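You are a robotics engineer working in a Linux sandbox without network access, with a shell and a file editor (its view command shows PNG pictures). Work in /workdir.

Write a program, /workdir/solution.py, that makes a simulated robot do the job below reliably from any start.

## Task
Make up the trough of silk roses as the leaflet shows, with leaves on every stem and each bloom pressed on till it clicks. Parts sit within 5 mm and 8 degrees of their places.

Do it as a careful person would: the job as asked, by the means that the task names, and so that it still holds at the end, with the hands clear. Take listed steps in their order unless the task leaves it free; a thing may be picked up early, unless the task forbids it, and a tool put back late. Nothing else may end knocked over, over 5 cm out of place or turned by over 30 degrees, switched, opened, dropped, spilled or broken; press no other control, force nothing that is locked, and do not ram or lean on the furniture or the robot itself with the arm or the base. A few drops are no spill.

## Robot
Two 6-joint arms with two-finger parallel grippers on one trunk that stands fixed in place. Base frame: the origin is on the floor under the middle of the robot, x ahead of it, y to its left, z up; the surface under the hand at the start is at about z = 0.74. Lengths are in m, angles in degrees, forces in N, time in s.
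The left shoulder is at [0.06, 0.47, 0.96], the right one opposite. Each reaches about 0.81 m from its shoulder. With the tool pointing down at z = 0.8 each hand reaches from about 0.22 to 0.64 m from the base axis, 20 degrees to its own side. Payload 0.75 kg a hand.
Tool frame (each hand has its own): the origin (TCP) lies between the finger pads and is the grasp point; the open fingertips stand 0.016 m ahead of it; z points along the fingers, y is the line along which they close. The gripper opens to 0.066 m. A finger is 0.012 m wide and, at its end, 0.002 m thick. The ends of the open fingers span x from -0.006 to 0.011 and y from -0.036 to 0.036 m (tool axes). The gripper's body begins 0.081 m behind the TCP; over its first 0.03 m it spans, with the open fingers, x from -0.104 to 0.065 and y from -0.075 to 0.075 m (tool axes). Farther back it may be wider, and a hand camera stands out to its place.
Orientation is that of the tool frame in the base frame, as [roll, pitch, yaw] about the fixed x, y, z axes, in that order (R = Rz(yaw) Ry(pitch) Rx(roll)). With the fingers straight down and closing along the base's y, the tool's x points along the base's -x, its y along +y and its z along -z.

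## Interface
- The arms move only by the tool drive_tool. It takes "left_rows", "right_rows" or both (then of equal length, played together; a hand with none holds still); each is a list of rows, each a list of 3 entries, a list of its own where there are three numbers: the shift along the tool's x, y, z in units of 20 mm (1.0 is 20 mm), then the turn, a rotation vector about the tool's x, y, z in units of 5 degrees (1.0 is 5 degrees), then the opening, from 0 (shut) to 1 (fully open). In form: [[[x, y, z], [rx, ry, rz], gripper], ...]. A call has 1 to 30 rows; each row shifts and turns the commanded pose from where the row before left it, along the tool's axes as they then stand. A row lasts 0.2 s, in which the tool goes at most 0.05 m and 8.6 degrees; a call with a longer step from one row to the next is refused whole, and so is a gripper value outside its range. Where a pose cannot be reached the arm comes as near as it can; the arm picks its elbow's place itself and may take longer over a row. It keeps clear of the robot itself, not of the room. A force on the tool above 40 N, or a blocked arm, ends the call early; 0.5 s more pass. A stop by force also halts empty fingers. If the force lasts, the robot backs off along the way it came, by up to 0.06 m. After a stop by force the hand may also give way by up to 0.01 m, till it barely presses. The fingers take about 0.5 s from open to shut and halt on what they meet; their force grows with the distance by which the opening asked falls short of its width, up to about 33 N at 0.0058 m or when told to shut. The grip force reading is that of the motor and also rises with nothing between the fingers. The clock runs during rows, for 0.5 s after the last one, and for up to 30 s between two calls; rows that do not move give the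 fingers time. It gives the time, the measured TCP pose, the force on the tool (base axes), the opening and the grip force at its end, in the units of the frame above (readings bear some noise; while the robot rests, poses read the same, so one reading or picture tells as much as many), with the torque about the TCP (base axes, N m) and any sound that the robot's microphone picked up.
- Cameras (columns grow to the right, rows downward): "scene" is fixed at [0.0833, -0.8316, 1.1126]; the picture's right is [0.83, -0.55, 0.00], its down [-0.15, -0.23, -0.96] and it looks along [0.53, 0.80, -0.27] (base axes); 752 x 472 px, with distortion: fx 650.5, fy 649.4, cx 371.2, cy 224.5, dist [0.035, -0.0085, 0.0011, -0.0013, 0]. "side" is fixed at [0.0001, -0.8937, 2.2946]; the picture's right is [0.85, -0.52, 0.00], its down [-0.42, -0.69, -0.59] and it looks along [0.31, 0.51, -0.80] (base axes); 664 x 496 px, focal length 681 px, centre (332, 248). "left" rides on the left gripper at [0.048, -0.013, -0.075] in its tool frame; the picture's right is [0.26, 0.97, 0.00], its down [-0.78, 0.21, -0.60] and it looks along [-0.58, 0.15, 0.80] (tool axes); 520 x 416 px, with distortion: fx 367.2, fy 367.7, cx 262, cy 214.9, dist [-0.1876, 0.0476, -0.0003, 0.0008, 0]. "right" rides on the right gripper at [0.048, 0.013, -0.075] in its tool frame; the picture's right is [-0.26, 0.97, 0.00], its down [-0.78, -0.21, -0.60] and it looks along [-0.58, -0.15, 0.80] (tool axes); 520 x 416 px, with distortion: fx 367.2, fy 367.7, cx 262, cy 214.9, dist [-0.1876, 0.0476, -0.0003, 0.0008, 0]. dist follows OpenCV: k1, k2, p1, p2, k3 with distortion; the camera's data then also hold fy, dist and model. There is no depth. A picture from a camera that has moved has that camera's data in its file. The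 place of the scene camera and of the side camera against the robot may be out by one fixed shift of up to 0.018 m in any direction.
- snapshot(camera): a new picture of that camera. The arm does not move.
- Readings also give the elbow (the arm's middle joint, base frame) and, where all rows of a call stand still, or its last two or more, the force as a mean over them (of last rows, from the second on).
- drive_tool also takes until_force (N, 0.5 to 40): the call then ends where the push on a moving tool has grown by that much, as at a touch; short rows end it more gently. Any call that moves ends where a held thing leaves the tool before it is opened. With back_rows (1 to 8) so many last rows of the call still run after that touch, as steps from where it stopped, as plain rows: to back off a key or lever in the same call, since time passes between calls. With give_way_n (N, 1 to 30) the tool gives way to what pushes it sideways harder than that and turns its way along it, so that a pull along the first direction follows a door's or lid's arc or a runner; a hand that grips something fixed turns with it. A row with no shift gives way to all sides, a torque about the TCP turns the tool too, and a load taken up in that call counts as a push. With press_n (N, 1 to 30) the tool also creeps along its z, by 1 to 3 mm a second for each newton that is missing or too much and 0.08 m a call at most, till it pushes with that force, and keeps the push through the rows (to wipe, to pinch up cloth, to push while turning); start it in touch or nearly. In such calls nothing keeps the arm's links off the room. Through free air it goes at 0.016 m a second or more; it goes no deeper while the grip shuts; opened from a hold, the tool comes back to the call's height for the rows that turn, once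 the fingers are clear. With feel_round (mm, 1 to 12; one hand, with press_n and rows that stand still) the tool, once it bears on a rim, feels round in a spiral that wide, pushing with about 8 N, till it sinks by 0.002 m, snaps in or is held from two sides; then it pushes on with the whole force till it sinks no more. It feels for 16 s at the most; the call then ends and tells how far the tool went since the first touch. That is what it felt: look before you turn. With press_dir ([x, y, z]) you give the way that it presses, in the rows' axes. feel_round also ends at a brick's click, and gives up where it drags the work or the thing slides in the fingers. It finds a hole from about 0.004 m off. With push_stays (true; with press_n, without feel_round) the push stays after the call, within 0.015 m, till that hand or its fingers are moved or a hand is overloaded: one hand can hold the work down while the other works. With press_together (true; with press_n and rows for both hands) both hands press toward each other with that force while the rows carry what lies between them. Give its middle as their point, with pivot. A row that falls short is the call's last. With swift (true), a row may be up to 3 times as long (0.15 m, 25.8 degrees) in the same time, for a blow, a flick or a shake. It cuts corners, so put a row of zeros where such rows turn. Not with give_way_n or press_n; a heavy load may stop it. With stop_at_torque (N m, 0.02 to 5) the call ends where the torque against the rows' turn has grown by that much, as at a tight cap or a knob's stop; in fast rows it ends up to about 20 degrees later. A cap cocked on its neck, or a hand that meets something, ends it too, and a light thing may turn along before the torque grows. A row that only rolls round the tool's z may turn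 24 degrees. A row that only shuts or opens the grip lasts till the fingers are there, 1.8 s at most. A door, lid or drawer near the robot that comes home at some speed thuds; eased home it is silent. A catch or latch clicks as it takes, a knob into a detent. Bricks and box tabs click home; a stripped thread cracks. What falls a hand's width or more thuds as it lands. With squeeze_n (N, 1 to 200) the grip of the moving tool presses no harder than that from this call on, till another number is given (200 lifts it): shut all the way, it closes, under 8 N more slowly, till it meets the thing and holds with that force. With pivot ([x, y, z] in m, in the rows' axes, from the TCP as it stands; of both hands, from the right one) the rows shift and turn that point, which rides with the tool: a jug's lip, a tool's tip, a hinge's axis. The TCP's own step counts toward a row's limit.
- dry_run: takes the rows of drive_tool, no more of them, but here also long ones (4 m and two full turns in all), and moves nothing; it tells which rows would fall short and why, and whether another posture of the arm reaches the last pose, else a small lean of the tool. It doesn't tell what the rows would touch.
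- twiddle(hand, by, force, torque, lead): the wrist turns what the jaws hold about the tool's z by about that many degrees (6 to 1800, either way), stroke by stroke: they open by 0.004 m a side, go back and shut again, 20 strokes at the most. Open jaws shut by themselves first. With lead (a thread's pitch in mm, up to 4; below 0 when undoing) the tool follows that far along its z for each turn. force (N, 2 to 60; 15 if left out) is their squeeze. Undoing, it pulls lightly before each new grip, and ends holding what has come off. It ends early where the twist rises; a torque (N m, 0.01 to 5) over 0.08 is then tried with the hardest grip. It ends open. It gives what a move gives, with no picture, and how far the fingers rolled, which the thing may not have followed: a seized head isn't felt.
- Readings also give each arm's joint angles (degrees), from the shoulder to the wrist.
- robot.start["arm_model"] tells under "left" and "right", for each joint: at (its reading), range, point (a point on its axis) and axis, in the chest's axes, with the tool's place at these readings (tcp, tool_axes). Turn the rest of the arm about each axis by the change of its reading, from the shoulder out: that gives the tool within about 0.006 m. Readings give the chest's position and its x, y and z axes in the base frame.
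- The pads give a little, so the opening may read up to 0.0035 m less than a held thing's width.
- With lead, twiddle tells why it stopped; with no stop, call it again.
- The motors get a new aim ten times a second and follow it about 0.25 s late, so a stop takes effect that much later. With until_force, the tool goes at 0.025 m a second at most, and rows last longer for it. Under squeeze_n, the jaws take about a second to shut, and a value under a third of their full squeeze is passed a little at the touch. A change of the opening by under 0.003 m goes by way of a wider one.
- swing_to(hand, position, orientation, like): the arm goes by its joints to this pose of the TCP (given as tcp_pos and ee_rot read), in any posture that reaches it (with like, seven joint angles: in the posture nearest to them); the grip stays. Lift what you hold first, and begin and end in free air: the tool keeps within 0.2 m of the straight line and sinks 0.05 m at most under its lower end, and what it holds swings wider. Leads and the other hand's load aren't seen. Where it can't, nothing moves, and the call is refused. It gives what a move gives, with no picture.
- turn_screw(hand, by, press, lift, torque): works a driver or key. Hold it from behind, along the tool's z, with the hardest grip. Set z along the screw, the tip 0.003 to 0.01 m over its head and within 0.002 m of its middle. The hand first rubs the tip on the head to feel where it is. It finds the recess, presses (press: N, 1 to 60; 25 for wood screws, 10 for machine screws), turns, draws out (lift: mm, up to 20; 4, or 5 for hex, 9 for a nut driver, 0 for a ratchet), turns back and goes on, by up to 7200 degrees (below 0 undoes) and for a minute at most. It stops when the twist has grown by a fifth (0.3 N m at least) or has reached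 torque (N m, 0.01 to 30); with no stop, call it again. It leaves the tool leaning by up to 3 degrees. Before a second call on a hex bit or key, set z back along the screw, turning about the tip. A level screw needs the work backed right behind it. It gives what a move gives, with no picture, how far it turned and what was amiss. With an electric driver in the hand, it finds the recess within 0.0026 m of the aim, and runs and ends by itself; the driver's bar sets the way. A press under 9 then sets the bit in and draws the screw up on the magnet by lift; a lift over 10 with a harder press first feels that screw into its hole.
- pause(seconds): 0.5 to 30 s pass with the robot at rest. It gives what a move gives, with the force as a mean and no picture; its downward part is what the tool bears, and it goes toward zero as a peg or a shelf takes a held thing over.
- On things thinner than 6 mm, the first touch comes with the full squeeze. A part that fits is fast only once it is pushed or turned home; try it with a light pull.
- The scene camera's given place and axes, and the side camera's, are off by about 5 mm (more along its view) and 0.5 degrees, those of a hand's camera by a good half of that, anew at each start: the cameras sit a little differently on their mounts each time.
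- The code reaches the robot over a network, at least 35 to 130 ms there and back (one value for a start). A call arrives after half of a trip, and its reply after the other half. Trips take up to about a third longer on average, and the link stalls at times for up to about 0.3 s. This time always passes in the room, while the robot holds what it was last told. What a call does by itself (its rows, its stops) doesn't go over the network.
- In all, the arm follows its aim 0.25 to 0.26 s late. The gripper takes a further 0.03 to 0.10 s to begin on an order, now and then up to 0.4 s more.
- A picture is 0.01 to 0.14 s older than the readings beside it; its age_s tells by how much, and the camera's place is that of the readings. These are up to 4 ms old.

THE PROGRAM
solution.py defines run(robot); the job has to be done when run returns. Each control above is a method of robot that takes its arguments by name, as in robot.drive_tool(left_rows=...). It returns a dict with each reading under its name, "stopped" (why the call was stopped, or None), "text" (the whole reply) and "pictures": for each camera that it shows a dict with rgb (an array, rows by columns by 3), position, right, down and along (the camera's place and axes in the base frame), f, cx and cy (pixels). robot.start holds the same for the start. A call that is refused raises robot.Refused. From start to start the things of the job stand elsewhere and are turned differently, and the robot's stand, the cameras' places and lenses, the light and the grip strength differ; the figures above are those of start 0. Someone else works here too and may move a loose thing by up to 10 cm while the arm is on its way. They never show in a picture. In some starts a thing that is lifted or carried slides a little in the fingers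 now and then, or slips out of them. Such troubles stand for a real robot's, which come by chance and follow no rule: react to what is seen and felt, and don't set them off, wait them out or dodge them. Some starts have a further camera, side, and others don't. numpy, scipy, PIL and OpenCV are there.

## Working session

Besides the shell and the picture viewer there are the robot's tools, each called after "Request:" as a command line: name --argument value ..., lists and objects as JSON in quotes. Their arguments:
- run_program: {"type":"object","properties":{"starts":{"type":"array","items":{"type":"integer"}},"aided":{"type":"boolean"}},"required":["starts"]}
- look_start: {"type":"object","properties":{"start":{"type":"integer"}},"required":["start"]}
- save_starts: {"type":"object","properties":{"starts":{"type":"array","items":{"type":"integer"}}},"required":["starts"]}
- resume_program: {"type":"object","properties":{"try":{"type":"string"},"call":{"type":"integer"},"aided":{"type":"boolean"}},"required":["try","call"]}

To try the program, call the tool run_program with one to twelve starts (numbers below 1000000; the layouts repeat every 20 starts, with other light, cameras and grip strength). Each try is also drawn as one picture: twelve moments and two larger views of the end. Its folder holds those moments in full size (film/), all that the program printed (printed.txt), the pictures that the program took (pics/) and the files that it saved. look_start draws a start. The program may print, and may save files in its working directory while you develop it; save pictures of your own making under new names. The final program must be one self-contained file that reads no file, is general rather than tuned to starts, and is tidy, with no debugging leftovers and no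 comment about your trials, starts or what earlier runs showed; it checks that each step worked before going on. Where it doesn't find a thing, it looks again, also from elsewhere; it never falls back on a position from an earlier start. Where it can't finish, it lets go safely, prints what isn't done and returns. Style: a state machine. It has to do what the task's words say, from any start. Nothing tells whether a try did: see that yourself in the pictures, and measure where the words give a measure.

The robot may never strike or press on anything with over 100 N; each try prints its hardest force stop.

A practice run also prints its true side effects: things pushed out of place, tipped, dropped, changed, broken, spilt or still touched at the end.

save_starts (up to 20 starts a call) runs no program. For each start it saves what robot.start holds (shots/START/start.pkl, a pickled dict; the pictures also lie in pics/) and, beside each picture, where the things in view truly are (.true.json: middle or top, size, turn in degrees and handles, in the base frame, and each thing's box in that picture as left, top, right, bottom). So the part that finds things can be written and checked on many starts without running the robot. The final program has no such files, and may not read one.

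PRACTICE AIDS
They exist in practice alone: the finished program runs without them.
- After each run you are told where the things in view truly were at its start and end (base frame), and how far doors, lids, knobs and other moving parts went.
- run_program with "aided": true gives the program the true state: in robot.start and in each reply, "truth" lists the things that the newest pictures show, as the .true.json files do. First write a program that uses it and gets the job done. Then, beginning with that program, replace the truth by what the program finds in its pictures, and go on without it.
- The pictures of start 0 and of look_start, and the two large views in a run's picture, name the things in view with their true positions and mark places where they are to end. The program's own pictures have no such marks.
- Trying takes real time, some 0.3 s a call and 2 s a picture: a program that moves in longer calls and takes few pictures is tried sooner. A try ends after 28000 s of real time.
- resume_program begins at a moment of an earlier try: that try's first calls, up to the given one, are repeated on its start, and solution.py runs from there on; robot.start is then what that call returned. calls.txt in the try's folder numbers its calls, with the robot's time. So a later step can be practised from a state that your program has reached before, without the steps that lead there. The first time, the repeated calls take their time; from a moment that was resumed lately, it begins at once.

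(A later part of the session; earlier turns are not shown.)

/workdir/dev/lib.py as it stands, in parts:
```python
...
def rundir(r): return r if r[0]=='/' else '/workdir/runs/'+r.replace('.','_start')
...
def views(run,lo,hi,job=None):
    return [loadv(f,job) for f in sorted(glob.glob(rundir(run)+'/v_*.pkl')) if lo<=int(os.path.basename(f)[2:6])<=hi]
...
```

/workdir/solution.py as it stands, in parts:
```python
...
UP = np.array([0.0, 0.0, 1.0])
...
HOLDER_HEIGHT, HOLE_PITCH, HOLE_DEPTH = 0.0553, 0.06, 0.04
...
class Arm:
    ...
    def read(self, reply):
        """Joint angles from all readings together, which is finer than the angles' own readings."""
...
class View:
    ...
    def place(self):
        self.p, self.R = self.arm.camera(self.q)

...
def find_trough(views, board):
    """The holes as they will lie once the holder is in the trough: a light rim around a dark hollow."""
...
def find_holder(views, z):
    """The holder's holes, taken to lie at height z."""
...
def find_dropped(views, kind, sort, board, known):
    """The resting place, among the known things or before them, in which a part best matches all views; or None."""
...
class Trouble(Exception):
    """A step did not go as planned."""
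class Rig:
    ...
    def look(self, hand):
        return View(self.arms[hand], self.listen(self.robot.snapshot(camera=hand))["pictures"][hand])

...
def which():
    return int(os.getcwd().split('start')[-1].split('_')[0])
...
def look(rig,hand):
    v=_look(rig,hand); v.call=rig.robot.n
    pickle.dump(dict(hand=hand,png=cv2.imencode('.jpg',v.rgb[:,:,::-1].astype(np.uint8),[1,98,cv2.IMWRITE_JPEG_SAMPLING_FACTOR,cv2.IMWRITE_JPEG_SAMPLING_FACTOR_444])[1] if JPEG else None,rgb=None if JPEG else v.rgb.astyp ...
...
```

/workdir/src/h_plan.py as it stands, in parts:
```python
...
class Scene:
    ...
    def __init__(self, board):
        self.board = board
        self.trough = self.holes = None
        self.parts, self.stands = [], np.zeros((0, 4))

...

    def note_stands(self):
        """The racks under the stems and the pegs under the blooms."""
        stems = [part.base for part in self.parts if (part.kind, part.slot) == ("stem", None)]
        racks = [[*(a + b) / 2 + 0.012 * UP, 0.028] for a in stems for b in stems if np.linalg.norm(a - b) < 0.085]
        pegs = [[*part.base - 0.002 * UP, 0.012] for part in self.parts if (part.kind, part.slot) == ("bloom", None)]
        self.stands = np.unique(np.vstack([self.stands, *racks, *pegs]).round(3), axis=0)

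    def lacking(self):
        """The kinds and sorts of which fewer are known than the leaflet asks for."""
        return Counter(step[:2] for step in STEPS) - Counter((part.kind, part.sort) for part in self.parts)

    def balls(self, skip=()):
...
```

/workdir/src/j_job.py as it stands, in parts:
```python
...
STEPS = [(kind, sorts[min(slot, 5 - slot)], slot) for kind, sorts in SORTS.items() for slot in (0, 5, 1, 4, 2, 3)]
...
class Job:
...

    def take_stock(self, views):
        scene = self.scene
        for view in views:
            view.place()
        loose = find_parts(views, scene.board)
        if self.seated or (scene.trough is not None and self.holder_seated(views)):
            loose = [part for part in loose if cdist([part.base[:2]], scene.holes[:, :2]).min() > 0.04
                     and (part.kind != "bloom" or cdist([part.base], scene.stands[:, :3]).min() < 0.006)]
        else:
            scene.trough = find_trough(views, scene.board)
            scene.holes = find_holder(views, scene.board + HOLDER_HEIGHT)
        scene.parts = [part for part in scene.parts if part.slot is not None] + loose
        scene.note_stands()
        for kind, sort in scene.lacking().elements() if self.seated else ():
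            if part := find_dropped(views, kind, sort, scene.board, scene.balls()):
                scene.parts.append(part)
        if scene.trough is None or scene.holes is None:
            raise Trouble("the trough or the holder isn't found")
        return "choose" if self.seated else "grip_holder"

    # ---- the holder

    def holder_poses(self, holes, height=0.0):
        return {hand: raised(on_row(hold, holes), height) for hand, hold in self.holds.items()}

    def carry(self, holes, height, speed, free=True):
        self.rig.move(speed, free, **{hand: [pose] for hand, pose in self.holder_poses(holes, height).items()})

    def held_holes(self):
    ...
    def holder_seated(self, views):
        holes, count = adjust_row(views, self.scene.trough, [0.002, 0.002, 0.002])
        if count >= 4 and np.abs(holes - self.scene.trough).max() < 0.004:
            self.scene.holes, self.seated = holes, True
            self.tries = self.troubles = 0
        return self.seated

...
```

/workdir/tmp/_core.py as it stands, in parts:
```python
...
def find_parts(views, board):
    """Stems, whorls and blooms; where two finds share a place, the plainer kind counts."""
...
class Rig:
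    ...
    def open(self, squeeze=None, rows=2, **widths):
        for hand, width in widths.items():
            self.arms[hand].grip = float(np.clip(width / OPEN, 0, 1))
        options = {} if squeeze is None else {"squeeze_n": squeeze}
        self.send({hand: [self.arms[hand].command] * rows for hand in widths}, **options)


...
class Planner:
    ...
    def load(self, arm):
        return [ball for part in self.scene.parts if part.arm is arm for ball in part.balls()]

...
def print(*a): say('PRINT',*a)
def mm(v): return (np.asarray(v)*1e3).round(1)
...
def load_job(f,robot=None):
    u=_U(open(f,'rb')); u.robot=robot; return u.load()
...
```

```bash
cd /workdir; cat dev/devbase.py; echo ------; cat dev/x9.py; echo -----; grep -h -E "^[a-z_]+: " runs/0[12][0-9]_start*/printed.txt | sed -E 's/\[.*\]//' | sort | uniq -c | sort -rn | head -40; ls runs/027_start140
```

```text
# ================= development wrapper (not part of the final program)
import pickle, time, os, traceback, io
np.set_printoptions(precision=4, suppress=True, linewidth=200)
_LOG=open('log.txt','w')
def say(*a): _print(*a,file=_LOG,flush=True)
_print=print
def print(*a): say('PRINT',*a)
def mm(v): return (np.asarray(v)*1e3).round(1)
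def which():
    return int(os.getcwd().split('start')[-1].split('_')[0])
class Spy:
    """Wraps the robot: counts calls, keeps the last truth."""
    def __init__(s,robot):
        s.r=robot; s.start=robot.start; s.n=0; s.truth={}; s.t=0; s.Refused=robot.Refused; s.t0=time.time()
    def __getattr__(s,name):
        def f(**kw):
            try: r=getattr(s.r,name)(**kw)
            finally: s.n+=1
            if name!='snapshot':
                s.t=r.get('t',s.t)
                ex=[l for l in r['text'].split('\n') if l and not any(l.startswith(k) for k in('t:','left_','right_','chest','left joints allow','right joints allow'))]
                if r['stopped'] or (ex and name!='dry_run'): say('   call',s.n,name,'t',r.get('t'),'|',r['stopped'],'|',ex)
            s.truth=r.get('truth') or s.truth
            return r
        return f
_KEEP=('Job','Rig','Arm','Part','Scene','Planner','Grip','Choice','View')
class _P(pickle.Pickler):
    def persistent_id(s,o):
        if isinstance(o,Spy): return 'robot'
        if isinstance(o,type) and o.__name__ in _KEEP: return o.__name__
    def reducer_override(s,o):
        if type(o).__name__ in _KEEP:
            if isinstance(o,tuple): return (type(o),tuple(o))
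            return (object.__new__,(type(o),),o.__dict__)
        return NotImplemented
class _U(pickle.Unpickler):
    def persistent_load(s,k): return s.robot if k=='robot' else (lambda *a: Grip(*a[:len(Grip._fields)])) if k=='Grip' else globals()[k]
def load_job(f,robot=None):
    u=_U(open(f,'rb')); u.robot=robot; return u.load()
def things(job):
    T=job.rig.robot.truth; return T.get('things',[]) if isinstance(T,dict) else T
def truth_of(job,part):
    b,a=part.line(); c=b+a*part.length/2
    L=[t for t in things(job) if part.kind in t['name'].split()[-1]]
    if not L: return ''
    t=min(L,key=lambda t:np.linalg.norm(t['centre']-c)); d=t['centre']-c
    return f"true-est {mm(d)} tilt {t['tilt']}/{angle_between(a,UP):.1f}" if np.linalg.norm(d)<.04 else 'no truth'
_look=Rig.look; _state=['']
def look(rig,hand):
    v=_look(rig,hand); v.call=rig.robot.n
    pickle.dump(dict(hand=hand,png=cv2.imencode('.jpg',v.rgb[:,:,::-1].astype(np.uint8),[1,98,cv2.IMWRITE_JPEG_SAMPLING_FACTOR,cv2.IMWRITE_JPEG_SAMPLING_FACTOR_444])[1] if JPEG else None,rgb=None if JPEG else v.rgb.astype(np.uint8),K=v.K,dist=v.dist,q=v.q,p=v.p,R=v.R,width=v.width,qs={h:a.q for h,a in rig.arms.items()},widths={h:a.width for h,a in rig.arms.items()},truth=rig.robot.truth,call=rig.robot.n),open(f'v_{rig.robot.n:04d}_{_state[0]}_{hand}.pkl','wb')); return v
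Rig.look=look; JPEG=True
def align_frame(job):
    """aided runs: turn and shift the calibrated frame on to the true one so that truth can be compared"""
    S=job.scene
    if S.trough is None or S.holes is None: return
    P0=np.array([[.46,.01+(k-2.5)*.06,.8043] for k in range(6)]+[[.47,y,.749] for y in(.405,.33,.255)]+[[.44,y,.749] for y in(-.235,-.31,-.385)])
    P=np.vstack([S.holes]+[p.base for p in S.parts if p.kind=='whorl']); d=np.linalg.norm(P[None]-P0[:,None],axis=2); ok=d.min(1)<.015; P=P[d.argmin(1)][ok]; P0=P0[ok]; a=P-P.mean(0); b=P0-P0.mean(0)
    yaw=np.arctan2((a[:,0]*b[:,1]-a[:,1]*b[:,0]).sum(),(a[:,:2]*b[:,:2]).sum()); G=rot(UP*yaw); t=P0.mean(0)-G@P.mean(0)
    say('frame',round(yaw/DEG,2),mm(t))
    for arm in job.rig.arms.values():
        p=G@arm.pose()[0]+t; arm.error[0]+=yaw*arm.axes[0][2]; arm.error[FOOT_SHIFT]+=p-arm.pose()[0]
    S.board+=t[2]; S.trough=S.trough@G.T+t; S.stands[:,:3]=S.stands[:,:3]@G.T+t
    if S.holes is not None: S.holes=S.holes@G.T+t
    for p in S.parts: p.base=G@p.base+t
_step=Job.step; STOP=lambda job,state: False
def step(job,state):
    R=job.rig.robot; _state[0]=state
    keep,job.views=job.views,[]
    with open(f's_{R.n:04d}_{state}.pkl','wb') as f: _P(f).dump(job)
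    job.views=keep
    if STOP(job,state): return None
    c0=time.process_time(); n0=R.n; st=job.steps[0] if job.steps and job.seated else ''
    nxt=_step(job,state); info=''
    if state=='survey':
        align_frame(job); S=job.scene; info=f'board {S.board:.4f} trough {mm(S.trough[[0,5],:2].ravel()) if S.trough is not None else None} '+' '.join(f'{p.sort}({p.base[0]*1e3:.0f},{p.base[1]*1e3:.0f})' for p in S.parts)
    elif state=='choose' and nxt=='pick': w=job.plan.what; info=f'{st} cost {job.plan.cost:.1f} from {w[0].base[:2].round(3)} {w[1]} dip {w[3]} spin {w[4]:.0f} pass {w[5]} q {(job.plan.postures[0]/DEG).round()}'
    elif state=='seat_holder': info=f'{mm((job.scene.holes-job.scene.trough)[[0,5]].ravel())}'
    elif state=='approach' and nxt=='align': info=f'spin {job.spin:.0f} '+' '.join(str((a.q/DEG).round()) for a in job.rig.arms.values())
    elif state=='verify' and job.scene.fitted(st[0],st[2]):
        p=job.scene.fitted('stem',st[2]); info=f'{st[0]} {st[2]} views {len(job.views)} top off {mm(p.base+p.length*p.axis-job.scene.trough[st[2]]-(p.length-HOLE_DEPTH)*UP)} foot {mm(p.base+.02*p.axis-job.scene.trough[st[2]])[:2]} bias {mm(job.bias)[:2]} {truth_of(job,p)} | {truth_of(job,job.scene.fitted(st[0],st[2])) if st[0]!="stem" else ""}'
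    elif job.part is not None and job.part.arm is not None:
        p=job.part; g=p.grip; dip=np.arctan2(-p.axis[2],-p.axis[0])/DEG
        info=f'w {p.arm.width} hold {mm(p.base+g.height%p.length*p.axis-g.point)} dip {dip:.1f} '+(truth_of(job,p) if state=='align' else '')
        if state=='align': info+=f' views {len(job.views)}'
        if state=='press': info+=f' depth {mm((job.scene.mouth(st[0],st[2])-p.line()[0]))}'
    say(f'{n0} {state}->{nxt} t={R.t:.0f} cpu {time.process_time()-c0:.1f} {info}')
    return nxt
Job.step=step
RESUME=None
def run(robot):
    try:
        spy=Spy(robot)
        if RESUME:
            f=RESUME() if callable(RESUME) else RESUME; job=load_job(f,spy); n,state=os.path.basename(f)[2:-4].split('_',1); spy.n=int(n); job.rig.take(robot.start); job.work(state)
        else: job=Job(spy); job.work()
        _print('left',len(job.steps),'t',spy.t,*([mm(job.scene.lean(k))[:2] for k in range(6)] if not job.steps else [])); say('LEAN',*([mm(job.scene.lean(k))[:2] for k in range(6)] if not job.steps else [])); say('END left',len(job.steps),'t',spy.t,'wall',round(time.time()-spy.t0))
    except Exception: say(traceback.format_exc()); _print('EXC',traceback.format_exc()[-100:])
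------
# inject slips: open the fingers somewhere on a carry
_rng=np.random.default_rng(which()+SEED if 'SEED' in globals() else which())
_todo={STEPS[k] for k in [*_rng.choice(6,2,replace=False),6+_rng.choice(6),*(12+_rng.choice(6,3,replace=False))]}
_follow=Rig.follow; _job=[None]
def follow(rig,hand,way):
    job=_job[0]
    if job and job.part is not None and job.part.arm is rig.arms[hand] and job.steps[0] in _todo and _state[0] in('approach','hand_over'):
        _todo.discard(job.steps[0]); arm=rig.arms[hand]; path=[]
        for a,b in zip(way,way[1:]):
            if a[4]*b[4]<=0: break
            path+=rig.sweep(hand,b,a)
        if path: rig.play({hand:path[:max(1,int(len(path)*_rng.uniform(.25,.85)))]})
        say('INJECT',job.steps[0],job.part.line()[0].round(3)); rig.open(**{hand:OPEN if job.part.grip==PETALS else .03}); rig.open(**{hand:0}); raise Trouble('the held thing left the tool')
    _follow(rig,hand,way)
Rig.follow=follow
def STOP(job,state):
    _job[0]=job; job.rounds=[]
    if state=='choose':
        for p in job.scene.parts:
            if hasattr(p,'score') and p.slot is None and not hasattr(p,'said'): p.said=1; say('FOUND',p,round(p.score,2),mm(p.base-job.scene.board*UP),round(angle_between(p.axis,UP)),round(bearing(p.axis)))
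    return state=='recover' and job.troubles>4
-----
calls.txt
film
film.png
log.txt
pics
printed.txt
s_0000_survey.pkl
s_0056_grip_holder.pkl
s_0067_seat_holder.pkl
s_0079_choose.pkl
s_0079_pick.pkl
s_0089_approach.pkl
s_0091_align.pkl
s_0098_press.pkl
s_0101_release.pkl
s_0102_let_go.pkl
s_0106_choose.pkl
s_0106_pick.pkl
s_0106_verify.pkl
s_0112_hand_over.pkl
s_0126_approach.pkl
s_0130_align.pkl
s_0135_press.pkl
s_0138_release.pkl
s_0142_let_go.pkl
s_0146_choose.pkl
s_0146_pick.pkl
s_0146_verify.pkl
s_0155_approach.pkl
s_0159_align.pkl
s_0166_press.pkl
s_0169_release.pkl
s_0170_let_go.pkl
s_0174_choose.pkl
s_0174_pick.pkl
s_0174_verify.pkl
s_0183_hand_over.pkl
s_0200_approach.pkl
s_0204_align.pkl
s_0211_press.pkl
s_0214_release.pkl
s_0216_let_go.pkl
s_0220_choose.pkl
s_0220_pick.pkl
s_0220_verify.pkl
s_0229_approach.pkl
s_0233_align.pkl
s_0239_press.pkl
s_0242_release.pkl
s_0243_let_go.pkl
s_0247_choose.pkl
s_0247_pick.pkl
s_0247_verify.pkl
s_0253_approach.pkl
s_0256_align.pkl
s_0263_press.pkl
s_0266_release.pkl
s_0268_let_go.pkl
s_0272_choose.pkl
s_0272_pick.pkl
s_0272_verify.pkl
s_0278_approach.pkl
s_0282_align.pkl
s_0288_press.pkl
s_0291_release.pkl
s_0292_let_go.pkl
s_0296_choose.pkl
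s_0296_pick.pkl
s_0296_verify.pkl
s_0304_approach.pkl
s_0308_align.pkl
s_0314_press.pkl
s_0317_release.pkl
s_0321_let_go.pkl
s_0325_choose.pkl
s_0325_pick.pkl
s_0325_verify.pkl
s_0334_approach.pkl
s_0338_align.pkl
s_0342_press.pkl
s_0345_release.pkl
s_0346_let_go.pkl
s_0350_choose.pkl
s_0350_pick.pkl
s_0350_verify.pkl
s_0360_approach.pkl
s_0364_align.pkl
s_0369_press.pkl
s_0372_release.pkl
s_0375_let_go.pkl
s_0379_choose.pkl
s_0379_pick.pkl
s_0379_verify.pkl
s_0388_approach.pkl
s_0392_align.pkl
s_0399_press.pkl
s_0402_release.pkl
s_0403_let_go.pkl
s_0407_choose.pkl
s_0407_pick.pkl
s_0407_verify.pkl
s_0415_approach.pkl
s_0419_align.pkl
s_0426_press.pkl
s_0429_release.pkl
s_0433_let_go.pkl
s_0437_choose.pkl
s_0437_pick.pkl
s_0437_verify.pkl
s_0443_hand_over.pkl
s_0456_approach.pkl
s_0458_align.pkl
s_0464_press.pkl
s_0466_release.pkl
s_0470_let_go.pkl
s_0475_choose.pkl
s_0475_pick.pkl
s_0475_verify.pkl
s_0482_approach.pkl
s_0486_align.pkl
s_0493_press.pkl
s_0495_release.pkl
s_0499_let_go.pkl
s_0503_choose.pkl
s_0503_pick.pkl
s_0503_verify.pkl
s_0509_hand_over.pkl
s_0524_approach.pkl
s_0526_align.pkl
s_0531_press.pkl
s_0533_release.pkl
s_0536_let_go.pkl
s_0541_choose.pkl
s_0541_pick.pkl
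s_0541_verify.pkl
s_0548_approach.pkl
s_0552_align.pkl
s_0557_press.pkl
s_0559_release.pkl
s_0562_let_go.pkl
s_0566_choose.pkl
s_0566_pick.pkl
s_0566_verify.pkl
s_0573_hand_over.pkl
s_0588_approach.pkl
s_0590_align.pkl
s_0596_press.pkl
s_0597_release.pkl
s_0599_let_go.pkl
s_0604_choose.pkl
s_0604_pick.pkl
s_0604_verify.pkl
s_0615_approach.pkl
s_0621_align.pkl
s_0630_press.pkl
s_0632_release.pkl
s_0635_let_go.pkl
s_0639_choose.pkl
s_0639_verify.pkl
s_0643_straighten.pkl
s_0653_let_go.pkl
s_0659_choose.pkl
s_0659_verify.pkl
s_0665_straighten.pkl
s_0673_let_go.pkl
s_0679_verify.pkl
s_0683_straighten.pkl
s_0691_let_go.pkl
s_0697_verify.pkl
s_0701_choose.pkl
s_0701_verify.pkl
s_0705_straighten.pkl
s_0716_let_go.pkl
s_0722_verify.pkl
s_0726_straighten.pkl
s_0735_let_go.pkl
s_0741_verify.pkl
s_0745_straighten.pkl
s_0755_let_go.pkl
s_0761_verify.pkl
s_0765_straighten.pkl
s_0773_let_go.pkl
s_0779_verify.pkl
s_0783_choose.pkl
s_0783_verify.pkl
s_0787_straighten.pkl
s_0795_let_go.pkl
s_0801_verify.pkl
s_0805_straighten.pkl
s_0812_let_go.pkl
s_0818_verify.pkl
s_0822_choose.pkl
s_0822_verify.pkl
s_0826_straighten.pkl
s_0835_let_go.pkl
s_0841_verify.pkl
s_0845_straighten.pkl
s_0853_let_go.pkl
s_0859_verify.pkl
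s_0863_straighten.pkl
s_0873_let_go.pkl
s_0879_verify.pkl
s_0883_straighten.pkl
s_0891_let_go.pkl
s_0897_verify.pkl
s_0901_choose.pkl
s_0901_verify.pkl
s_0905_straighten.pkl
s_0913_let_go.pkl
s_0919_verify.pkl
s_0923_choose.pkl
s_0923_verify.pkl
s_0927_straighten.pkl
s_0936_let_go.pkl
s_0942_choose.pkl
s_0942_verify.pkl
s_0948_straighten.pkl
s_0957_let_go.pkl
s_0963_verify.pkl
s_0967_choose.pkl
s_0967_verify.pkl
s_0971_straighten.pkl
s_0979_let_go.pkl
s_0985_verify.pkl
s_0989_choose.pkl
s_0989_verify.pkl
s_0993_choose.pkl
s_0993_verify.pkl
s_0997_choose.pkl
s_0997_verify.pkl
s_1001_choose.pkl
s_1001_verify.pkl
s_1005_choose.pkl
s_1005_verify.pkl
s_1009_choose.pkl
s_1009_verify.pkl
s_1013_choose.pkl
s_1013_verify.pkl
s_1017_choose.pkl
s_1017_verify.pkl
s_1021_choose.pkl
s_1021_verify.pkl
s_1025_choose.pkl
s_1025_finish.pkl
s_1028_report.pkl
solution.py
v_0004_survey_left.pkl
v_0005_survey_right.pkl
v_0007_survey_left.pkl
v_0008_survey_right.pkl
v_0010_survey_left.pkl
v_0011_survey_right.pkl
v_0013_survey_left.pkl
v_0014_survey_right.pkl
v_0016_survey_left.pkl
v_0017_survey_right.pkl
v_0019_survey_left.pkl
v_0020_survey_right.pkl
v_0022_survey_left.pkl
v_0023_survey_right.pkl
v_0025_survey_left.pkl
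v_0026_survey_right.pkl
v_0028_survey_left.pkl
v_0029_survey_right.pkl
v_0031_survey_left.pkl
v_0032_survey_right.pkl
v_0034_survey_left.pkl
v_0035_survey_right.pkl
v_0037_survey_left.pkl
v_0038_survey_right.pkl
v_0040_survey_left.pkl
v_0041_survey_right.pkl
v_0043_survey_left.pkl
v_0044_survey_right.pkl
v_0046_survey_left.pkl
v_0047_survey_right.pkl
v_0049_survey_left.pkl
v_0050_survey_right.pkl
v_0052_survey_left.pkl
v_0053_survey_right.pkl
v_0055_survey_left.pkl
v_0056_survey_right.pkl
v_0059_grip_holder_left.pkl
v_0060_grip_holder_right.pkl
v_0069_seat_holder_left.pkl
v_0070_seat_holder_right.pkl
v_0078_seat_holder_left.pkl
v_0079_seat_holder_right.pkl
v_0083_pick_left.pkl
v_0093_align_left.pkl
v_0094_align_right.pkl
v_0105_let_go_left.pkl
v_0106_let_go_right.pkl
v_0108_pick_left.pkl
v_0118_hand_over_left.pkl
v_0119_hand_over_right.pkl
v_0121_hand_over_right.pkl
v_0132_align_left.pkl
v_0133_align_right.pkl
v_0145_let_go_left.pkl
v_0146_let_go_right.pkl
v_0150_pick_left.pkl
v_0161_align_left.pkl
v_0162_align_right.pkl
v_0173_let_go_left.pkl
v_0174_let_go_right.pkl
v_0176_pick_left.pkl
v_0189_hand_over_left.pkl
v_0190_hand_over_right.pkl
v_0193_hand_over_right.pkl
v_0206_align_left.pkl
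v_0207_align_right.pkl
v_0219_let_go_left.pkl
v_0220_let_go_right.pkl
v_0224_pick_left.pkl
v_0235_align_left.pkl
v_0236_align_right.pkl
v_0246_let_go_left.pkl
v_0247_let_go_right.pkl
v_0249_pick_left.pkl
v_0258_align_left.pkl
v_0259_align_right.pkl
v_0271_let_go_left.pkl
v_0272_let_go_right.pkl
v_0274_pick_left.pkl
v_0284_align_left.pkl
v_0285_align_right.pkl
v_0295_let_go_left.pkl
v_0296_let_go_right.pkl
v_0300_pick_right.pkl
v_0310_align_left.pkl
v_0311_align_right.pkl
v_0324_let_go_left.pkl
v_0325_let_go_right.pkl
v_0329_pick_left.pkl
v_0340_align_left.pkl
v_0341_align_right.pkl
v_0349_let_go_left.pkl
v_0350_let_go_right.pkl
v_0354_pick_right.pkl
v_0366_align_left.pkl
v_0367_align_right.pkl
v_0378_let_go_left.pkl
v_0379_let_go_right.pkl
v_0383_pick_left.pkl
v_0394_align_left.pkl
v_0395_align_right.pkl
v_0406_let_go_left.pkl
v_0407_let_go_right.pkl
v_0411_pick_right.pkl
v_0421_align_left.pkl
v_0422_align_right.pkl
v_0436_let_go_left.pkl
v_0437_let_go_right.pkl
v_0439_pick_right.pkl
v_0448_hand_over_left.pkl
v_0449_hand_over_right.pkl
v_0451_hand_over_left.pkl
v_0460_align_left.pkl
v_0461_align_right.pkl
v_0474_let_go_left.pkl
v_0475_let_go_right.pkl
v_0477_pick_right.pkl
v_0488_align_left.pkl
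v_0489_align_right.pkl
v_0502_let_go_left.pkl
v_0503_let_go_right.pkl
v_0505_pick_right.pkl
v_0513_hand_over_left.pkl
v_0514_hand_over_right.pkl
v_0518_hand_over_left.pkl
v_0528_align_left.pkl
v_0529_align_right.pkl
v_0540_let_go_left.pkl
v_0541_let_go_right.pkl
v_0543_pick_right.pkl
v_0554_align_left.pkl
v_0555_align_right.pkl
v_0565_let_go_left.pkl
v_0566_let_go_right.pkl
v_0568_pick_right.pkl
v_0577_hand_over_left.pkl
v_0578_hand_over_right.pkl
v_0582_hand_over_left.pkl
v_0592_align_left.pkl
v_0593_align_right.pkl
v_0603_let_go_left.pkl
v_0604_let_go_right.pkl
v_0608_pick_right.pkl
v_0623_align_left.pkl
v_0624_align_right.pkl
v_0626_align_left.pkl
v_0638_let_go_left.pkl
v_0639_let_go_right.pkl
v_0641_verify_left.pkl
v_0643_verify_right.pkl
v_0658_let_go_left.pkl
v_0659_let_go_right.pkl
v_0661_verify_right.pkl
v_0665_verify_left.pkl
v_0678_let_go_left.pkl
v_0679_let_go_right.pkl
v_0683_verify_left.pkl
v_0696_let_go_left.pkl
v_0697_let_go_right.pkl
v_0701_verify_left.pkl
v_0703_verify_right.pkl
v_0705_verify_left.pkl
v_0721_let_go_left.pkl
v_0722_let_go_right.pkl
v_0726_verify_right.pkl
v_0740_let_go_left.pkl
v_0741_let_go_right.pkl
v_0745_verify_left.pkl
v_0760_let_go_left.pkl
v_0761_let_go_right.pkl
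v_0765_verify_right.pkl
v_0778_let_go_left.pkl
v_0779_let_go_right.pkl
v_0783_verify_right.pkl
v_0785_verify_right.pkl
v_0787_verify_left.pkl
v_0800_let_go_left.pkl
v_0801_let_go_right.pkl
v_0805_verify_right.pkl
v_0817_let_go_left.pkl
v_0818_let_go_right.pkl
v_0822_verify_right.pkl
v_0824_verify_right.pkl
v_0826_verify_right.pkl
v_0840_let_go_left.pkl
v_0841_let_go_right.pkl
v_0845_verify_right.pkl
v_0858_let_go_left.pkl
v_0859_let_go_right.pkl
v_0863_verify_right.pkl
v_0878_let_go_left.pkl
v_0879_let_go_right.pkl
v_0883_verify_right.pkl
v_0896_let_go_left.pkl
v_0897_let_go_right.pkl
v_0901_verify_right.pkl
v_0903_verify_right.pkl
v_0905_verify_right.pkl
v_0918_let_go_left.pkl
v_0919_let_go_right.pkl
v_0923_verify_right.pkl
v_0925_verify_left.pkl
v_0927_verify_right.pkl
v_0941_let_go_left.pkl
v_0942_let_go_right.pkl
v_0944_verify_right.pkl
v_0948_verify_left.pkl
v_0962_let_go_left.pkl
v_0963_let_go_right.pkl
v_0967_verify_left.pkl
v_0969_verify_right.pkl
v_0971_verify_left.pkl
v_0984_let_go_left.pkl
v_0985_let_go_right.pkl
v_0989_verify_right.pkl
v_0991_verify_right.pkl
v_0993_verify_left.pkl
v_0995_verify_right.pkl
v_0997_verify_right.pkl
v_0999_verify_right.pkl
v_1001_verify_left.pkl
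v_1003_verify_left.pkl
v_1005_verify_left.pkl
v_1007_verify_right.pkl
v_1009_verify_left.pkl
v_1011_verify_right.pkl
v_1013_verify_left.pkl
v_1015_verify_right.pkl
v_1017_verify_right.pkl
v_1019_verify_right.pkl
v_1021_verify_right.pkl
v_1023_verify_right.pkl
v_1025_verify_right.pkl
```

```bash
cd /workdir; grep -h "^PRINT" runs/0[012][0-9]_start*/log.txt | sed -E 's/\[.*\]//' | sort | uniq -c | sort -rn | head -50; echo; grep -l -i -E "isn't where it was" runs/*/log.txt | tr '\n' ' '; echo; grep -h -i -E "someone|moved|slid|slip" runs/*/log.txt runs/*/printed.txt runs/*/calls.txt | sed -E 's/[0-9.]+/N/g' | sort | uniq -c | sort -rn | head -20; df -h /workdir | tail -1
```

```text
     34 PRINT Done.
     10 PRINT press: the pink bloom won't go home
      8 PRINT recover: it found no way there; nothing moved
      8 PRINT choose: no red bloom is found
      7 PRINT choose: no short stem is found
      6 PRINT approach: no posture of the left arm fits
      5 PRINT recover: the right arm can't reach 
      5 PRINT pick: the leaf whorl isn't where it was
      4 PRINT press: the cream bloom won't go home
      3 PRINT hand_over: the left hand missed the cream bloom
      3 PRINT approach: no posture of the right arm fits
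      3 PRINT align: the seat of the pink bloom isn't seen
      2 PRINT straighten: the right hand missed the red bloom
      2 PRINT approach: it found no way there; nothing moved
      2 PRINT Not done: pink bloom in place 4
      1 PRINT straighten: the right hand missed the cream bloom
      1 PRINT straighten: stopped in row 3 (left hand): the held thing left the tool; the commanded pose is now the measured one
      1 PRINT press: the leaf whorl won't go home
      1 PRINT pick: the left hand missed the cream bloom
      1 PRINT pick: out of reach
      1 PRINT hand_over: the left hand missed the red bloom
      1 PRINT choose: no long stem is found
      1 PRINT approach: stopped in row 17 (right hand): the held thing left the tool; the commanded pose is now the measured one
      1 PRINT align: the right arm can't reach 
      1 PRINT Not done: short stem in place 1, short stem in place 6, medium stem in place 2, medium stem in place 5, long stem in place 3, long stem in place 4, leaf whorl in place 1, leaf whorl in place 6, leaf whorl in place 2, leaf whorl in place 5, leaf whorl in place 3, leaf whorl in place 4, cream bloom in place 1, cream bloom in place 6, red bloom in place 2, red bloom in place 5, pink bloom in place 3, pink bloom in place 4
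      1 PRINT Not done: rose 2 upright, rose 4 upright, rose 5 upright
      1 PRINT Not done: rose 2 upright
      1 PRINT Not done: red bloom in place 5, pink bloom in place 3, pink bloom in place 4
      1 PRINT Not done: pink bloom in place 3, pink bloom in place 4
      1 PRINT Not done: check of rose 5, check of rose 6

runs/016_start0/log.txt runs/016_start1/log.txt runs/016_start10/log.txt runs/017_start2/log.txt runs/018_start13/log.txt runs/029_start0/log.txt runs/029_start2/log.txt 
      8 PRINT recover: it found no way there; nothing moved
      2 PRINT approach: it found no way there; nothing moved
/dev/vda        252G  9.2G   72G  12% /
```

```bash
cd /workdir; ls shots | head -30; python - <<'E'
import json,glob
f=sorted(glob.glob('shots/0/**/*.true.json',recursive=True))
print(f)
for g in f[:4]:
    d=json.load(open(g))
    T=d['things'] if isinstance(d,dict) else d
    print(g,[k for k in d] if isinstance(d,dict) else '')
    for t in T: print('  ',{k:v for k,v in t.items() if k not in('box',)})
    break
E
```

```text
0
1
10
11
12
13
14
15
16
17
18
19
2
3
4
5
6
7
8
9
['shots/0/pics/000_left.true.json', 'shots/0/pics/000_right.true.json', 'shots/0/pics/000_scene.true.json', 'shots/0/pics/000_side.true.json']
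shots/0/pics/000_left.true.json ['time_s', 'things']
   {'name': 'stoneware trough', 'centre': [0.58, 0.01, 0.778], 'size': [0.376, 0.068, 0.058], 'yaw': -90.0, 'tilt': 0, 'foot_top_z': [0.749, 0.807]}
   {'name': 'green stem holder', 'centre': [0.46, 0.01, 0.776], 'size': [0.35, 0.04, 0.055], 'yaw': -90.0, 'tilt': 0, 'foot_top_z': [0.749, 0.804]}
   {'name': 'short stem', 'centre': [0.55, 0.343, 0.822], 'size': [0.011, 0.011, 0.139], 'yaw': -90.0, 'tilt': 0, 'foot_top_z': [0.753, 0.892]}
   {'name': 'leaf whorl', 'centre': [0.47, 0.405, 0.758], 'size': [0.053, 0.053, 0.018], 'yaw': -90.0, 'tilt': 0, 'foot_top_z': [0.749, 0.767]}
   {'name': 'medium stem', 'centre': [0.552, 0.416, 0.838], 'size': [0.011, 0.011, 0.169], 'yaw': -90.0, 'tilt': 1, 'foot_top_z': [0.753, 0.922]}
   {'name': 'leaf whorl', 'centre': [0.47, 0.33, 0.758], 'size': [0.053, 0.053, 0.018], 'yaw': -73.0, 'tilt': 0, 'foot_top_z': [0.749, 0.767]}
   {'name': 'long stem', 'centre': [0.618, 0.415, 0.853], 'size': [0.011, 0.011, 0.199], 'yaw': -90.0, 'tilt': 1, 'foot_top_z': [0.753, 0.952]}
   {'name': 'leaf whorl', 'centre': [0.47, 0.255, 0.758], 'size': [0.053, 0.053, 0.018], 'yaw': -56.0, 'tilt': 0, 'foot_top_z': [0.749, 0.767]}
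   {'name': 'long stem', 'centre': [0.621, 0.271, 0.852], 'size': [0.011, 0.011, 0.199], 'yaw': -90.0, 'tilt': 0, 'foot_top_z': [0.753, 0.952]}
   {'name': 'leaf whorl', 'centre': [0.44, -0.235, 0.758], 'size': [0.053, 0.053, 0.018], 'yaw': -39.0, 'tilt': 0, 'foot_top_z': [0.749, 0.767]}
   {'name': 'medium stem', 'centre': [0.622, 0.344, 0.838], 'size': [0.011, 0.011, 0.169], 'yaw': -90.0, 'tilt': 1, 'foot_top_z': [0.753, 0.922]}
   {'name': 'leaf whorl', 'centre': [0.44, -0.31, 0.758], 'size': [0.053, 0.053, 0.018], 'yaw': -22.0, 'tilt': 0, 'foot_top_z': [0.749, 0.767]}
   {'name': 'short stem', 'centre': [0.55, 0.271, 0.822], 'size': [0.011, 0.011, 0.139], 'yaw': -90.0, 'tilt': 0, 'foot_top_z': [0.753, 0.892]}
   {'name': 'leaf whorl', 'centre': [0.44, -0.385, 0.758], 'size': [0.053, 0.053, 0.018], 'yaw': -5.0, 'tilt': 0, 'foot_top_z': [0.749, 0.767]}
   {'name': 'cream rose bloom', 'centre': [0.621, -0.235, 0.782], 'size': [0.048, 0.052, 0.041], 'yaw': -90.0, 'tilt': 0, 'foot_top_z': [0.761, 0.802]}
   {'name': 'red rose bloom', 'centre': [0.536, -0.388, 0.782], 'size': [0.048, 0.052, 0.041], 'yaw': -40.0, 'tilt': 0, 'foot_top_z': [0.761, 0.802]}
```

View /workdir/start0/pics/000_side.png

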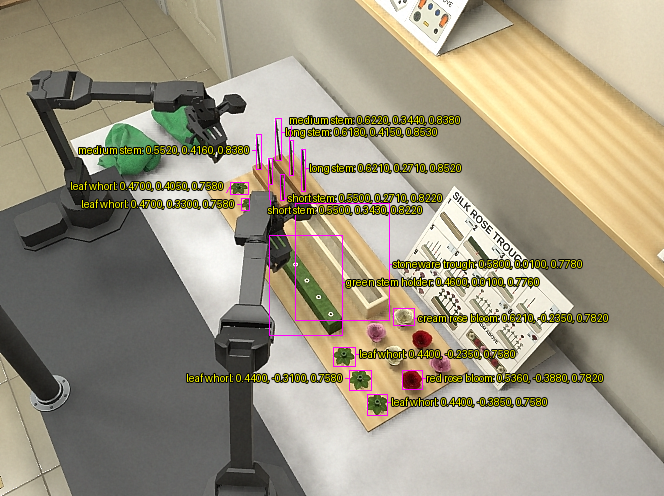

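```bash
cd /workdir; cat dev/lib.py; cat dev/f6.py; grep -H -E "FOUND|INJECT|search->" runs/030_start*/log.txt | cut -c1-150 | head -70
```

```text
import glob,pickle,time,sys,os
os.makedirs('/workdir/tmp/off',exist_ok=True); _cwd=os.getcwd(); os.chdir('/workdir/tmp/off')
_src=''.join(open(f).read() for f in sorted(glob.glob('/workdir/src/[a-y]_*.py')))+open('/workdir/dev/devbase.py').read()
open('/workdir/tmp/_core.py','w').write(_src); sys.path.insert(0,'/workdir/tmp')
import _core
from _core import *
print=_core._print; os.chdir(_cwd)
np.set_printoptions(precision=4,suppress=True,linewidth=200)
def start(st): return pickle.load(open(f'/workdir/shots/{st}/start.pkl','rb'))
def loadv(f,job=None):
    d=pickle.load(open(f,'rb')); v=View.__new__(View)
    v.rgb=(d['rgb'] if d.get('rgb') is not None else cv2.imdecode(d['png'],1)[:,:,::-1]).astype(np.float32); v.K,v.dist,v.q,v.p,v.R,v.width=d['K'],d['dist'],d['q'],d['p'],d['R'],d['width']; v.d=d; v.hand=d['hand']; v.name=os.path.basename(f)[2:-4]
    if job: v.arm=job.rig.arms[v.hand]; v.place()
    return v
def rundir(r): return r if r[0]=='/' else '/workdir/runs/'+r.replace('.','_start')
def state_at(run,n):
    """the last saved state at or before call n"""
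    fs=[f for f in sorted(glob.glob(rundir(run)+'/s_*.pkl'),key=lambda f:(os.path.basename(f)[:6],os.path.getmtime(f))) if int(os.path.basename(f)[2:6])<=n]
    return load_job(fs[-1])
def views(run,lo,hi,job=None):
    return [loadv(f,job) for f in sorted(glob.glob(rundir(run)+'/v_*.pkl')) if lo<=int(os.path.basename(f)[2:6])<=hi]
def loadrun(run,mark='cal'):
    S=pickle.load(open(f'{run}/state_{mark}.pkl','rb')); arms={h:Arm(S['start'],h) for h in HANDS}
    for h in HANDS: arms[h].error=S['arms'][h]['error']
    V={}
    for f in sorted(glob.glob(f'{run}/v_*.pkl')):
        v=loadv(f); v.arm=arms[v.hand]; v.place(); V[os.path.basename(f)[2:-4]]=v
    return arms,V
def bgr(v,gamma=1): return (255*(v.rgb[:,:,::-1]/255)**gamma).astype(np.uint8).copy()
def sheet(ims,cols,out='/workdir/tmp/a.png',scale=1):
    ims=[cv2.resize(i,None,fx=scale,fy=scale,interpolation=cv2.INTER_CUBIC if scale>1 else cv2.INTER_AREA) if scale!=1 else i for i in ims]
    H=max(i.shape[0] for i in ims);W=max(i.shape[1] for i in ims); M=np.zeros((H*((len(ims)+cols-1)//cols),W*cols,3),np.uint8)
    for k,i in enumerate(ims): M[k//cols*H:k//cols*H+i.shape[0],k%cols*W:k%cols*W+i.shape[1]]=i if i.ndim==3 else i[...,None]
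    cv2.imwrite(out,M)
def label(im,t): cv2.putText(im,t,(3,13),0,.45,(0,255,255),1); return im
from f2 import *
from f4 import patch
ims=[]
for st in map(int,sys.argv[2:]):
    job,V,T=data(st); S=job.scene; taken=S.balls()

    if sys.argv[1]=='b':
        for t in T:
            if 'whorl' in t['name']: taken=np.vstack([taken,[*t['centre'],.026]])
            if 'stem' == t['name'][-4:] and t['tilt']>80:
                a=heading(t["yaw"]+90)*t["size"][2]/2; B=chain_of_balls(t["centre"]-a,t["centre"]+a,.012,.01); taken=np.vstack([taken,B[B[:,0]<.64]])
    for kind,sort in [('stem','long'),('stem','medium'),('stem','short')]+[("bloom","red")]*5:
        if kind[0] not in sys.argv[1]: continue
        t0=time.time(); p=find_dropped(V,kind,sort,S.board,taken)
        if p is None: print(st,kind,None); break
        c=p.base+p.axis*p.length/2; L=[t for t in T if kind in t['name'].split()[-1]]; t=min(L,key=lambda t:np.linalg.norm(t['centre']-c))
        print(st,p,round(p.score,3),mm(p.base-[0,0,S.board]),round(angle_between(p.axis,UP)),round(bearing(p.axis)%360),f'{time.time()-t0:.0f}s',(mm(t['centre']-c).tolist(),t['tilt'],t['yaw'],t['name']) if np.linalg.norm(t['centre']-c)<.02 else '')
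        taken=np.vstack([taken,p.balls()]); I=patch(V,p); label(I[0],f'{st} {p}'); ims+=I
sheet(ims,12,out=f'/workdir/tmp/a{sys.argv[2]}.png')
runs/030_start0/log.txt:INJECT ('stem', 'medium', 4) [0.553 0.285 0.845]
runs/030_start0/log.txt:194 search->choose t=481 cpu 18.3 
runs/030_start0/log.txt:273 search->choose t=625 cpu 54.5 
runs/030_start0/log.txt:FOUND cream bloom 0.08 [646.3 197.7  -3.2] 58 -6
runs/030_start0/log.txt:352 search->choose t=782 cpu 21.3 
runs/030_start0/log.txt:431 search->choose t=929 cpu 45.8 
runs/030_start1/log.txt:INJECT ('stem', 'medium', 1) [0.561 0.23  0.848]
runs/030_start1/log.txt:158 search->choose t=400 cpu 22.7 
runs/030_start1/log.txt:FOUND medium stem 1.0 [549.2 225.6   2.2] 88 -159
runs/030_start1/log.txt:INJECT ('stem', 'medium', 4) [0.594 0.334 0.926]
runs/030_start1/log.txt:278 search->choose t=624 cpu 22.6 
runs/030_start1/log.txt:357 search->choose t=766 cpu 38.2 
runs/030_start1/log.txt:FOUND cream bloom 0.08 [654.4 233.6  34.8] 151 -21
runs/030_start1/log.txt:436 search->choose t=919 cpu 22.7 
runs/030_start1/log.txt:515 search->choose t=1063 cpu 25.2 
runs/030_start2/log.txt:INJECT ('stem', 'short', 5) [0.452 0.057 0.854]
runs/030_start2/log.txt:130 search->choose t=345 cpu 24.3 
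runs/030_start2/log.txt:FOUND short stem 0.97 [450.8  67.    3.1] 89 95
runs/030_start2/log.txt:INJECT ('stem', 'long', 2) [0.65  0.331 0.914]
runs/030_start2/log.txt:343 search->choose t=743 cpu 21.6 
runs/030_start2/log.txt:453 search->choose t=946 cpu 21.8 
runs/030_start2/log.txt:532 search->choose t=1089 cpu 25.7 
runs/030_start2/log.txt:611 search->choose t=1236 cpu 25.6 
runs/030_start2/log.txt:690 search->choose t=1382 cpu 27.2 
runs/030_start3/log.txt:INJECT ('stem', 'short', 0) [0.566 0.313 0.866]
runs/030_start3/log.txt:100 search->choose t=306 cpu 21.0 
runs/030_start3/log.txt:208 search->choose t=510 cpu 18.7 
runs/030_start3/log.txt:287 search->choose t=654 cpu 37.8 
runs/030_start3/log.txt:366 search->choose t=812 cpu 19.7 
runs/030_start3/log.txt:445 search->choose t=958 cpu 23.9 
runs/030_start4/log.txt:INJECT ('stem', 'medium', 4) [0.553 0.341 0.844]
runs/030_start4/log.txt:194 search->choose t=464 cpu 22.5 
runs/030_start4/log.txt:273 search->choose t=607 cpu 21.1 
runs/030_start4/log.txt:352 search->choose t=748 cpu 20.7 
runs/030_start4/log.txt:431 search->choose t=890 cpu 20.3 
runs/030_start5/log.txt:INJECT ('stem', 'medium', 4) [0.548 0.338 0.837]
runs/030_start5/log.txt:199 search->choose t=472 cpu 19.0 
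runs/030_start5/log.txt:278 search->choose t=611 cpu 53.6 
runs/030_start5/log.txt:357 search->choose t=764 cpu 20.5 
runs/030_start5/log.txt:436 search->choose t=904 cpu 24.3 
runs/030_start6/log.txt:INJECT ('stem', 'medium', 1) [0.54  0.155 0.899]
runs/030_start6/log.txt:164 search->choose t=406 cpu 21.1 
runs/030_start6/log.txt:FOUND medium stem 1.0 [530.7 155.4   2.9] 89 174
runs/030_start6/log.txt:INJECT ('stem', 'medium', 4) [0.551 0.315 0.842]
runs/030_start6/log.txt:283 search->choose t=626 cpu 21.9 
runs/030_start6/log.txt:362 search->choose t=767 cpu 36.4 
runs/030_start6/log.txt:441 search->choose t=919 cpu 22.2 
runs/030_start6/log.txt:520 search->choose t=1060 cpu 23.0 
runs/030_start7/log.txt:INJECT ('stem', 'medium', 4) [0.549 0.286 0.84 ]
runs/030_start7/log.txt:192 search->choose t=458 cpu 21.0 
runs/030_start7/log.txt:FOUND medium stem 0.58 [558.3 233.2   2.4] 89 -19
runs/030_start7/log.txt:271 search->choose t=597 cpu 22.1 
runs/030_start7/log.txt:FOUND medium stem 0.53 [558.8 233.    1.9] 89 -19
runs/030_start7/log.txt:350 search->choose t=737 cpu 22.3 
runs/030_start7/log.txt:FOUND medium stem 0.56 [559.1 233.1   1.7] 89 -19
runs/030_start7/log.txt:429 search->choose t=878 cpu 20.5 
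runs/030_start7/log.txt:FOUND medium stem 0.58 [558.3 233.2   2.4] 89 -19
```

```bash
cd /workdir/dev; cat > g1.py <<'E'
from lib import *
import re
for st in map(int,sys.argv[1:]):
    run=f'030.{st}'
    fs=sorted(glob.glob(rundir(run)+'/s_*_search.pkl'))
    allf=sorted(int(os.path.basename(f)[2:6]) for f in glob.glob(rundir(run)+'/s_*.pkl'))
    for f in fs:
        n=int(os.path.basename(f)[2:6]); e=min([a for a in allf if a>n] or [9999])
        job=load_job(f); V=[v for v in views(run,n,e,job) if 'search' in v.name]
        S=job.scene; P=find_parts(V,S.board)
        print(st,n,'views',len(V),'tr',job.troubles,Counter(str(p) for p in P if p.kind!='stem'),[ (p.sort,mm(p.base)[:2].tolist(),round(1e3*cdist([p.base],S.stands[:,:3]).min(),1)) for p in P if p.kind=='bloom' and cdist([p.base],S.stands[:,:3]).min()>.004],flush=True)
E
(python g1.py 0 1 2 > /tmp/g1a.txt &) ; python g1.py 3 5 6 > /tmp/g1b.txt; sleep 20; cat /tmp/g1a.txt /tmp/g1b.txt
```

```text
3 100 views 36 tr 1 Counter({'leaf whorl': 6, 'red bloom': 2, 'pink bloom': 2, 'cream bloom': 2}) []
3 208 views 36 tr 1 Counter({'leaf whorl': 6, 'red bloom': 2, 'pink bloom': 2, 'cream bloom': 2}) []
3 287 views 36 tr 2 Counter({'leaf whorl': 6, 'pink bloom': 2, 'cream bloom': 2, 'red bloom': 1}) []
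3 366 views 36 tr 3 Counter({'leaf whorl': 6, 'red bloom': 2, 'pink bloom': 2, 'cream bloom': 2}) []
3 445 views 36 tr 4 Counter({'leaf whorl': 6, 'red bloom': 2, 'pink bloom': 2, 'cream bloom': 2}) []
5 199 views 36 tr 1 Counter({'leaf whorl': 6, 'cream bloom': 2, 'red bloom': 2, 'pink bloom': 2}) []
5 278 views 36 tr 2 Counter({'leaf whorl': 6, 'pink bloom': 2, 'cream bloom': 2, 'red bloom': 1}) [('cream', [534.0, -306.0], np.float64(6.4))]
5 357 views 36 tr 3 Counter({'leaf whorl': 6, 'red bloom': 2, 'pink bloom': 2, 'cream bloom': 2}) []
5 436 views 36 tr 4 Counter({'leaf whorl': 6, 'cream bloom': 2, 'pink bloom': 2, 'red bloom': 2}) []
6 164 views 36 tr 1 Counter({'leaf whorl': 6, 'red bloom': 2, 'pink bloom': 2, 'cream bloom': 2}) []
6 283 views 36 tr 1 Counter({'leaf whorl': 6, 'red bloom': 2, 'pink bloom': 2, 'cream bloom': 2}) [('pink', [532.3, -234.8], np.float64(4.2))]
6 362 views 36 tr 2 Counter({'leaf whorl': 6, 'cream bloom': 2, 'pink bloom': 2, 'red bloom': 1}) []
6 441 views 36 tr 3 Counter({'leaf whorl': 6, 'red bloom': 2, 'cream bloom': 2, 'pink bloom': 2}) []
6 520 views 36 tr 4 Counter({'leaf whorl': 6, 'red bloom': 2, 'cream bloom': 2, 'pink bloom': 2}) []Traceback (most recent call last):
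  File "/workdir/dev/g1.py", line 1, in <module>
    from lib import *
  File "/workdir/dev/lib.py", line 7, in <module>
    print=_core._print; os.chdir(_cwd)
          ^^^^^^^^^^^^
AttributeError: module '_core' has no attribute '_print'
```

```bash
cd /workdir; python - <<'E'
import re
p='src/j_job.py'; s=open(p).read()
old=s[s.index("    def take_stock(self, views):"):s.index("    # ---- the holder")]
new='''    def take_stock(self, views):
        scene, (kind, sort, _) = self.scene, self.steps[0]
        for view in views:
            view.place()
        loose = find_parts(views, scene.board)
        if self.seated or (scene.trough is not None and self.holder_seated(views)):
            loose = [part for part in loose if cdist([part.base[:2]], scene.holes[:, :2]).min() > 0.04
                     and (part.kind != "bloom" or cdist([part.base], scene.stands[:, :3]).min() < 0.008)]
        else:
            scene.trough = find_trough(views, scene.board)
            scene.holes = find_holder(views, scene.board + HOLDER_HEIGHT)
        scene.renew(loose, kind if self.seated else None)
        if scene.trough is None or scene.holes is None:
            raise Trouble("the trough or the holder isn't found")
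        if not self.seated:
            if scene.lacking() and self.troubles < 2:
                raise Trouble("not all parts are found")
            return "grip_holder"
        for _ in range(scene.lacking()[kind, sort]):
            if part := find_dropped(views, kind, sort, scene.board, scene.balls()):
                scene.parts.append(part)
        return "choose"

'''
open(p,'w').write(s.replace(old,new))
p='src/h_plan.py'; s=open(p).read()
old=s[s.index("    def note_stands(self):"):s.index("    def lacking(self):")]
new='''    def renew(self, found, in_doubt):
        """Take over the loose parts of a new look. One that it has missed stays, unless its kind is in doubt."""
        missed = [part for part in self.parts if part.slot is None and part.kind != in_doubt
                  and all(np.linalg.norm(part.base - other.base) > 0.02 for other in found)]
        self.parts = [part for part in self.parts if part.slot is not None] + found
        self.parts += [part for part in missed if self.lacking()[part.kind, part.sort]]
        stems = [part.base for part in found if part.kind == "stem"]
        racks = [[*(a + b) / 2 + 0.012 * UP, 0.028] for a in stems for b in stems if np.linalg.norm(a - b) < 0.085]
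        pegs = [[*part.base - 0.002 * UP, 0.012] for part in found if part.kind == "bloom"]
        self.stands = np.unique(np.vstack([self.stands, *racks, *pegs]).round(3), axis=0)

'''
s=s.replace(old,new).replace("self.parts, self.stands = [], np.zeros((0, 4))","self.parts, self.stands = [], np.zeros((0, 4))    # the stands are the stems' racks and the blooms' pegs")
open(p,'w').write(s)
E
grep -n "note_stands" src/* dev/*.py | head; grep -H "held thing left" runs/0[012][0-8]*/log.txt | cut -c1-200; cat > dev/x10.py <<'E'
# inject slips of whorls and blooms
_rng=np.random.default_rng(which()+1000)
_todo={STEPS[k] for k in [*(6+_rng.choice(6,1,replace=False)),*(12+_rng.choice(6,3,replace=False))]}
E
sed -n '4,$p' dev/x9.py >> dev/x10.py; dev/mk.sh dev/x10.py; tail -5 solution.py
```

```text
dev/fake.py:39:    job.scene.parts=[p for p in job.scene.parts if not(p.kind=='bloom' and p.base[1]>0)]; job.scene.note_stands(); job.steps=list(STEPS); job.views=[]; job.calibrated=True; job.rounds=list(LEANING[:2]); job.leaning=np.inf; job.touched=True; job.bias=np.zeros(3)
runs/022_start114/log.txt:   call 599 drive_tool t 1079.1 | stopped in row 17 (right hand): the held thing left the tool; the commanded pose is now the measured one | ['heard: thud', 'stopped in row 1
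runs/022_start114/log.txt:PRINT approach: stopped in row 17 (right hand): the held thing left the tool; the commanded pose is now the measured one
runs/027_start149/log.txt:   call 1016 drive_tool t 1936.2 | stopped in row 3 (left hand): the held thing left the tool; the commanded pose is now the measured one | ['stopped in row 3 (left hand): th
runs/027_start149/log.txt:PRINT straighten: stopped in row 3 (left hand): the held thing left the tool; the commanded pose is now the measured one
    _job[0]=job; job.rounds=[]
    if state=='choose':
        for p in job.scene.parts:
            if hasattr(p,'score') and p.slot is None and not hasattr(p,'said'): p.said=1; say('FOUND',p,round(p.score,2),mm(p.base-job.scene.board*UP),round(angle_between(p.axis,UP)),round(bearing(p.axis)))
    return state=='recover' and job.troubles>4
```

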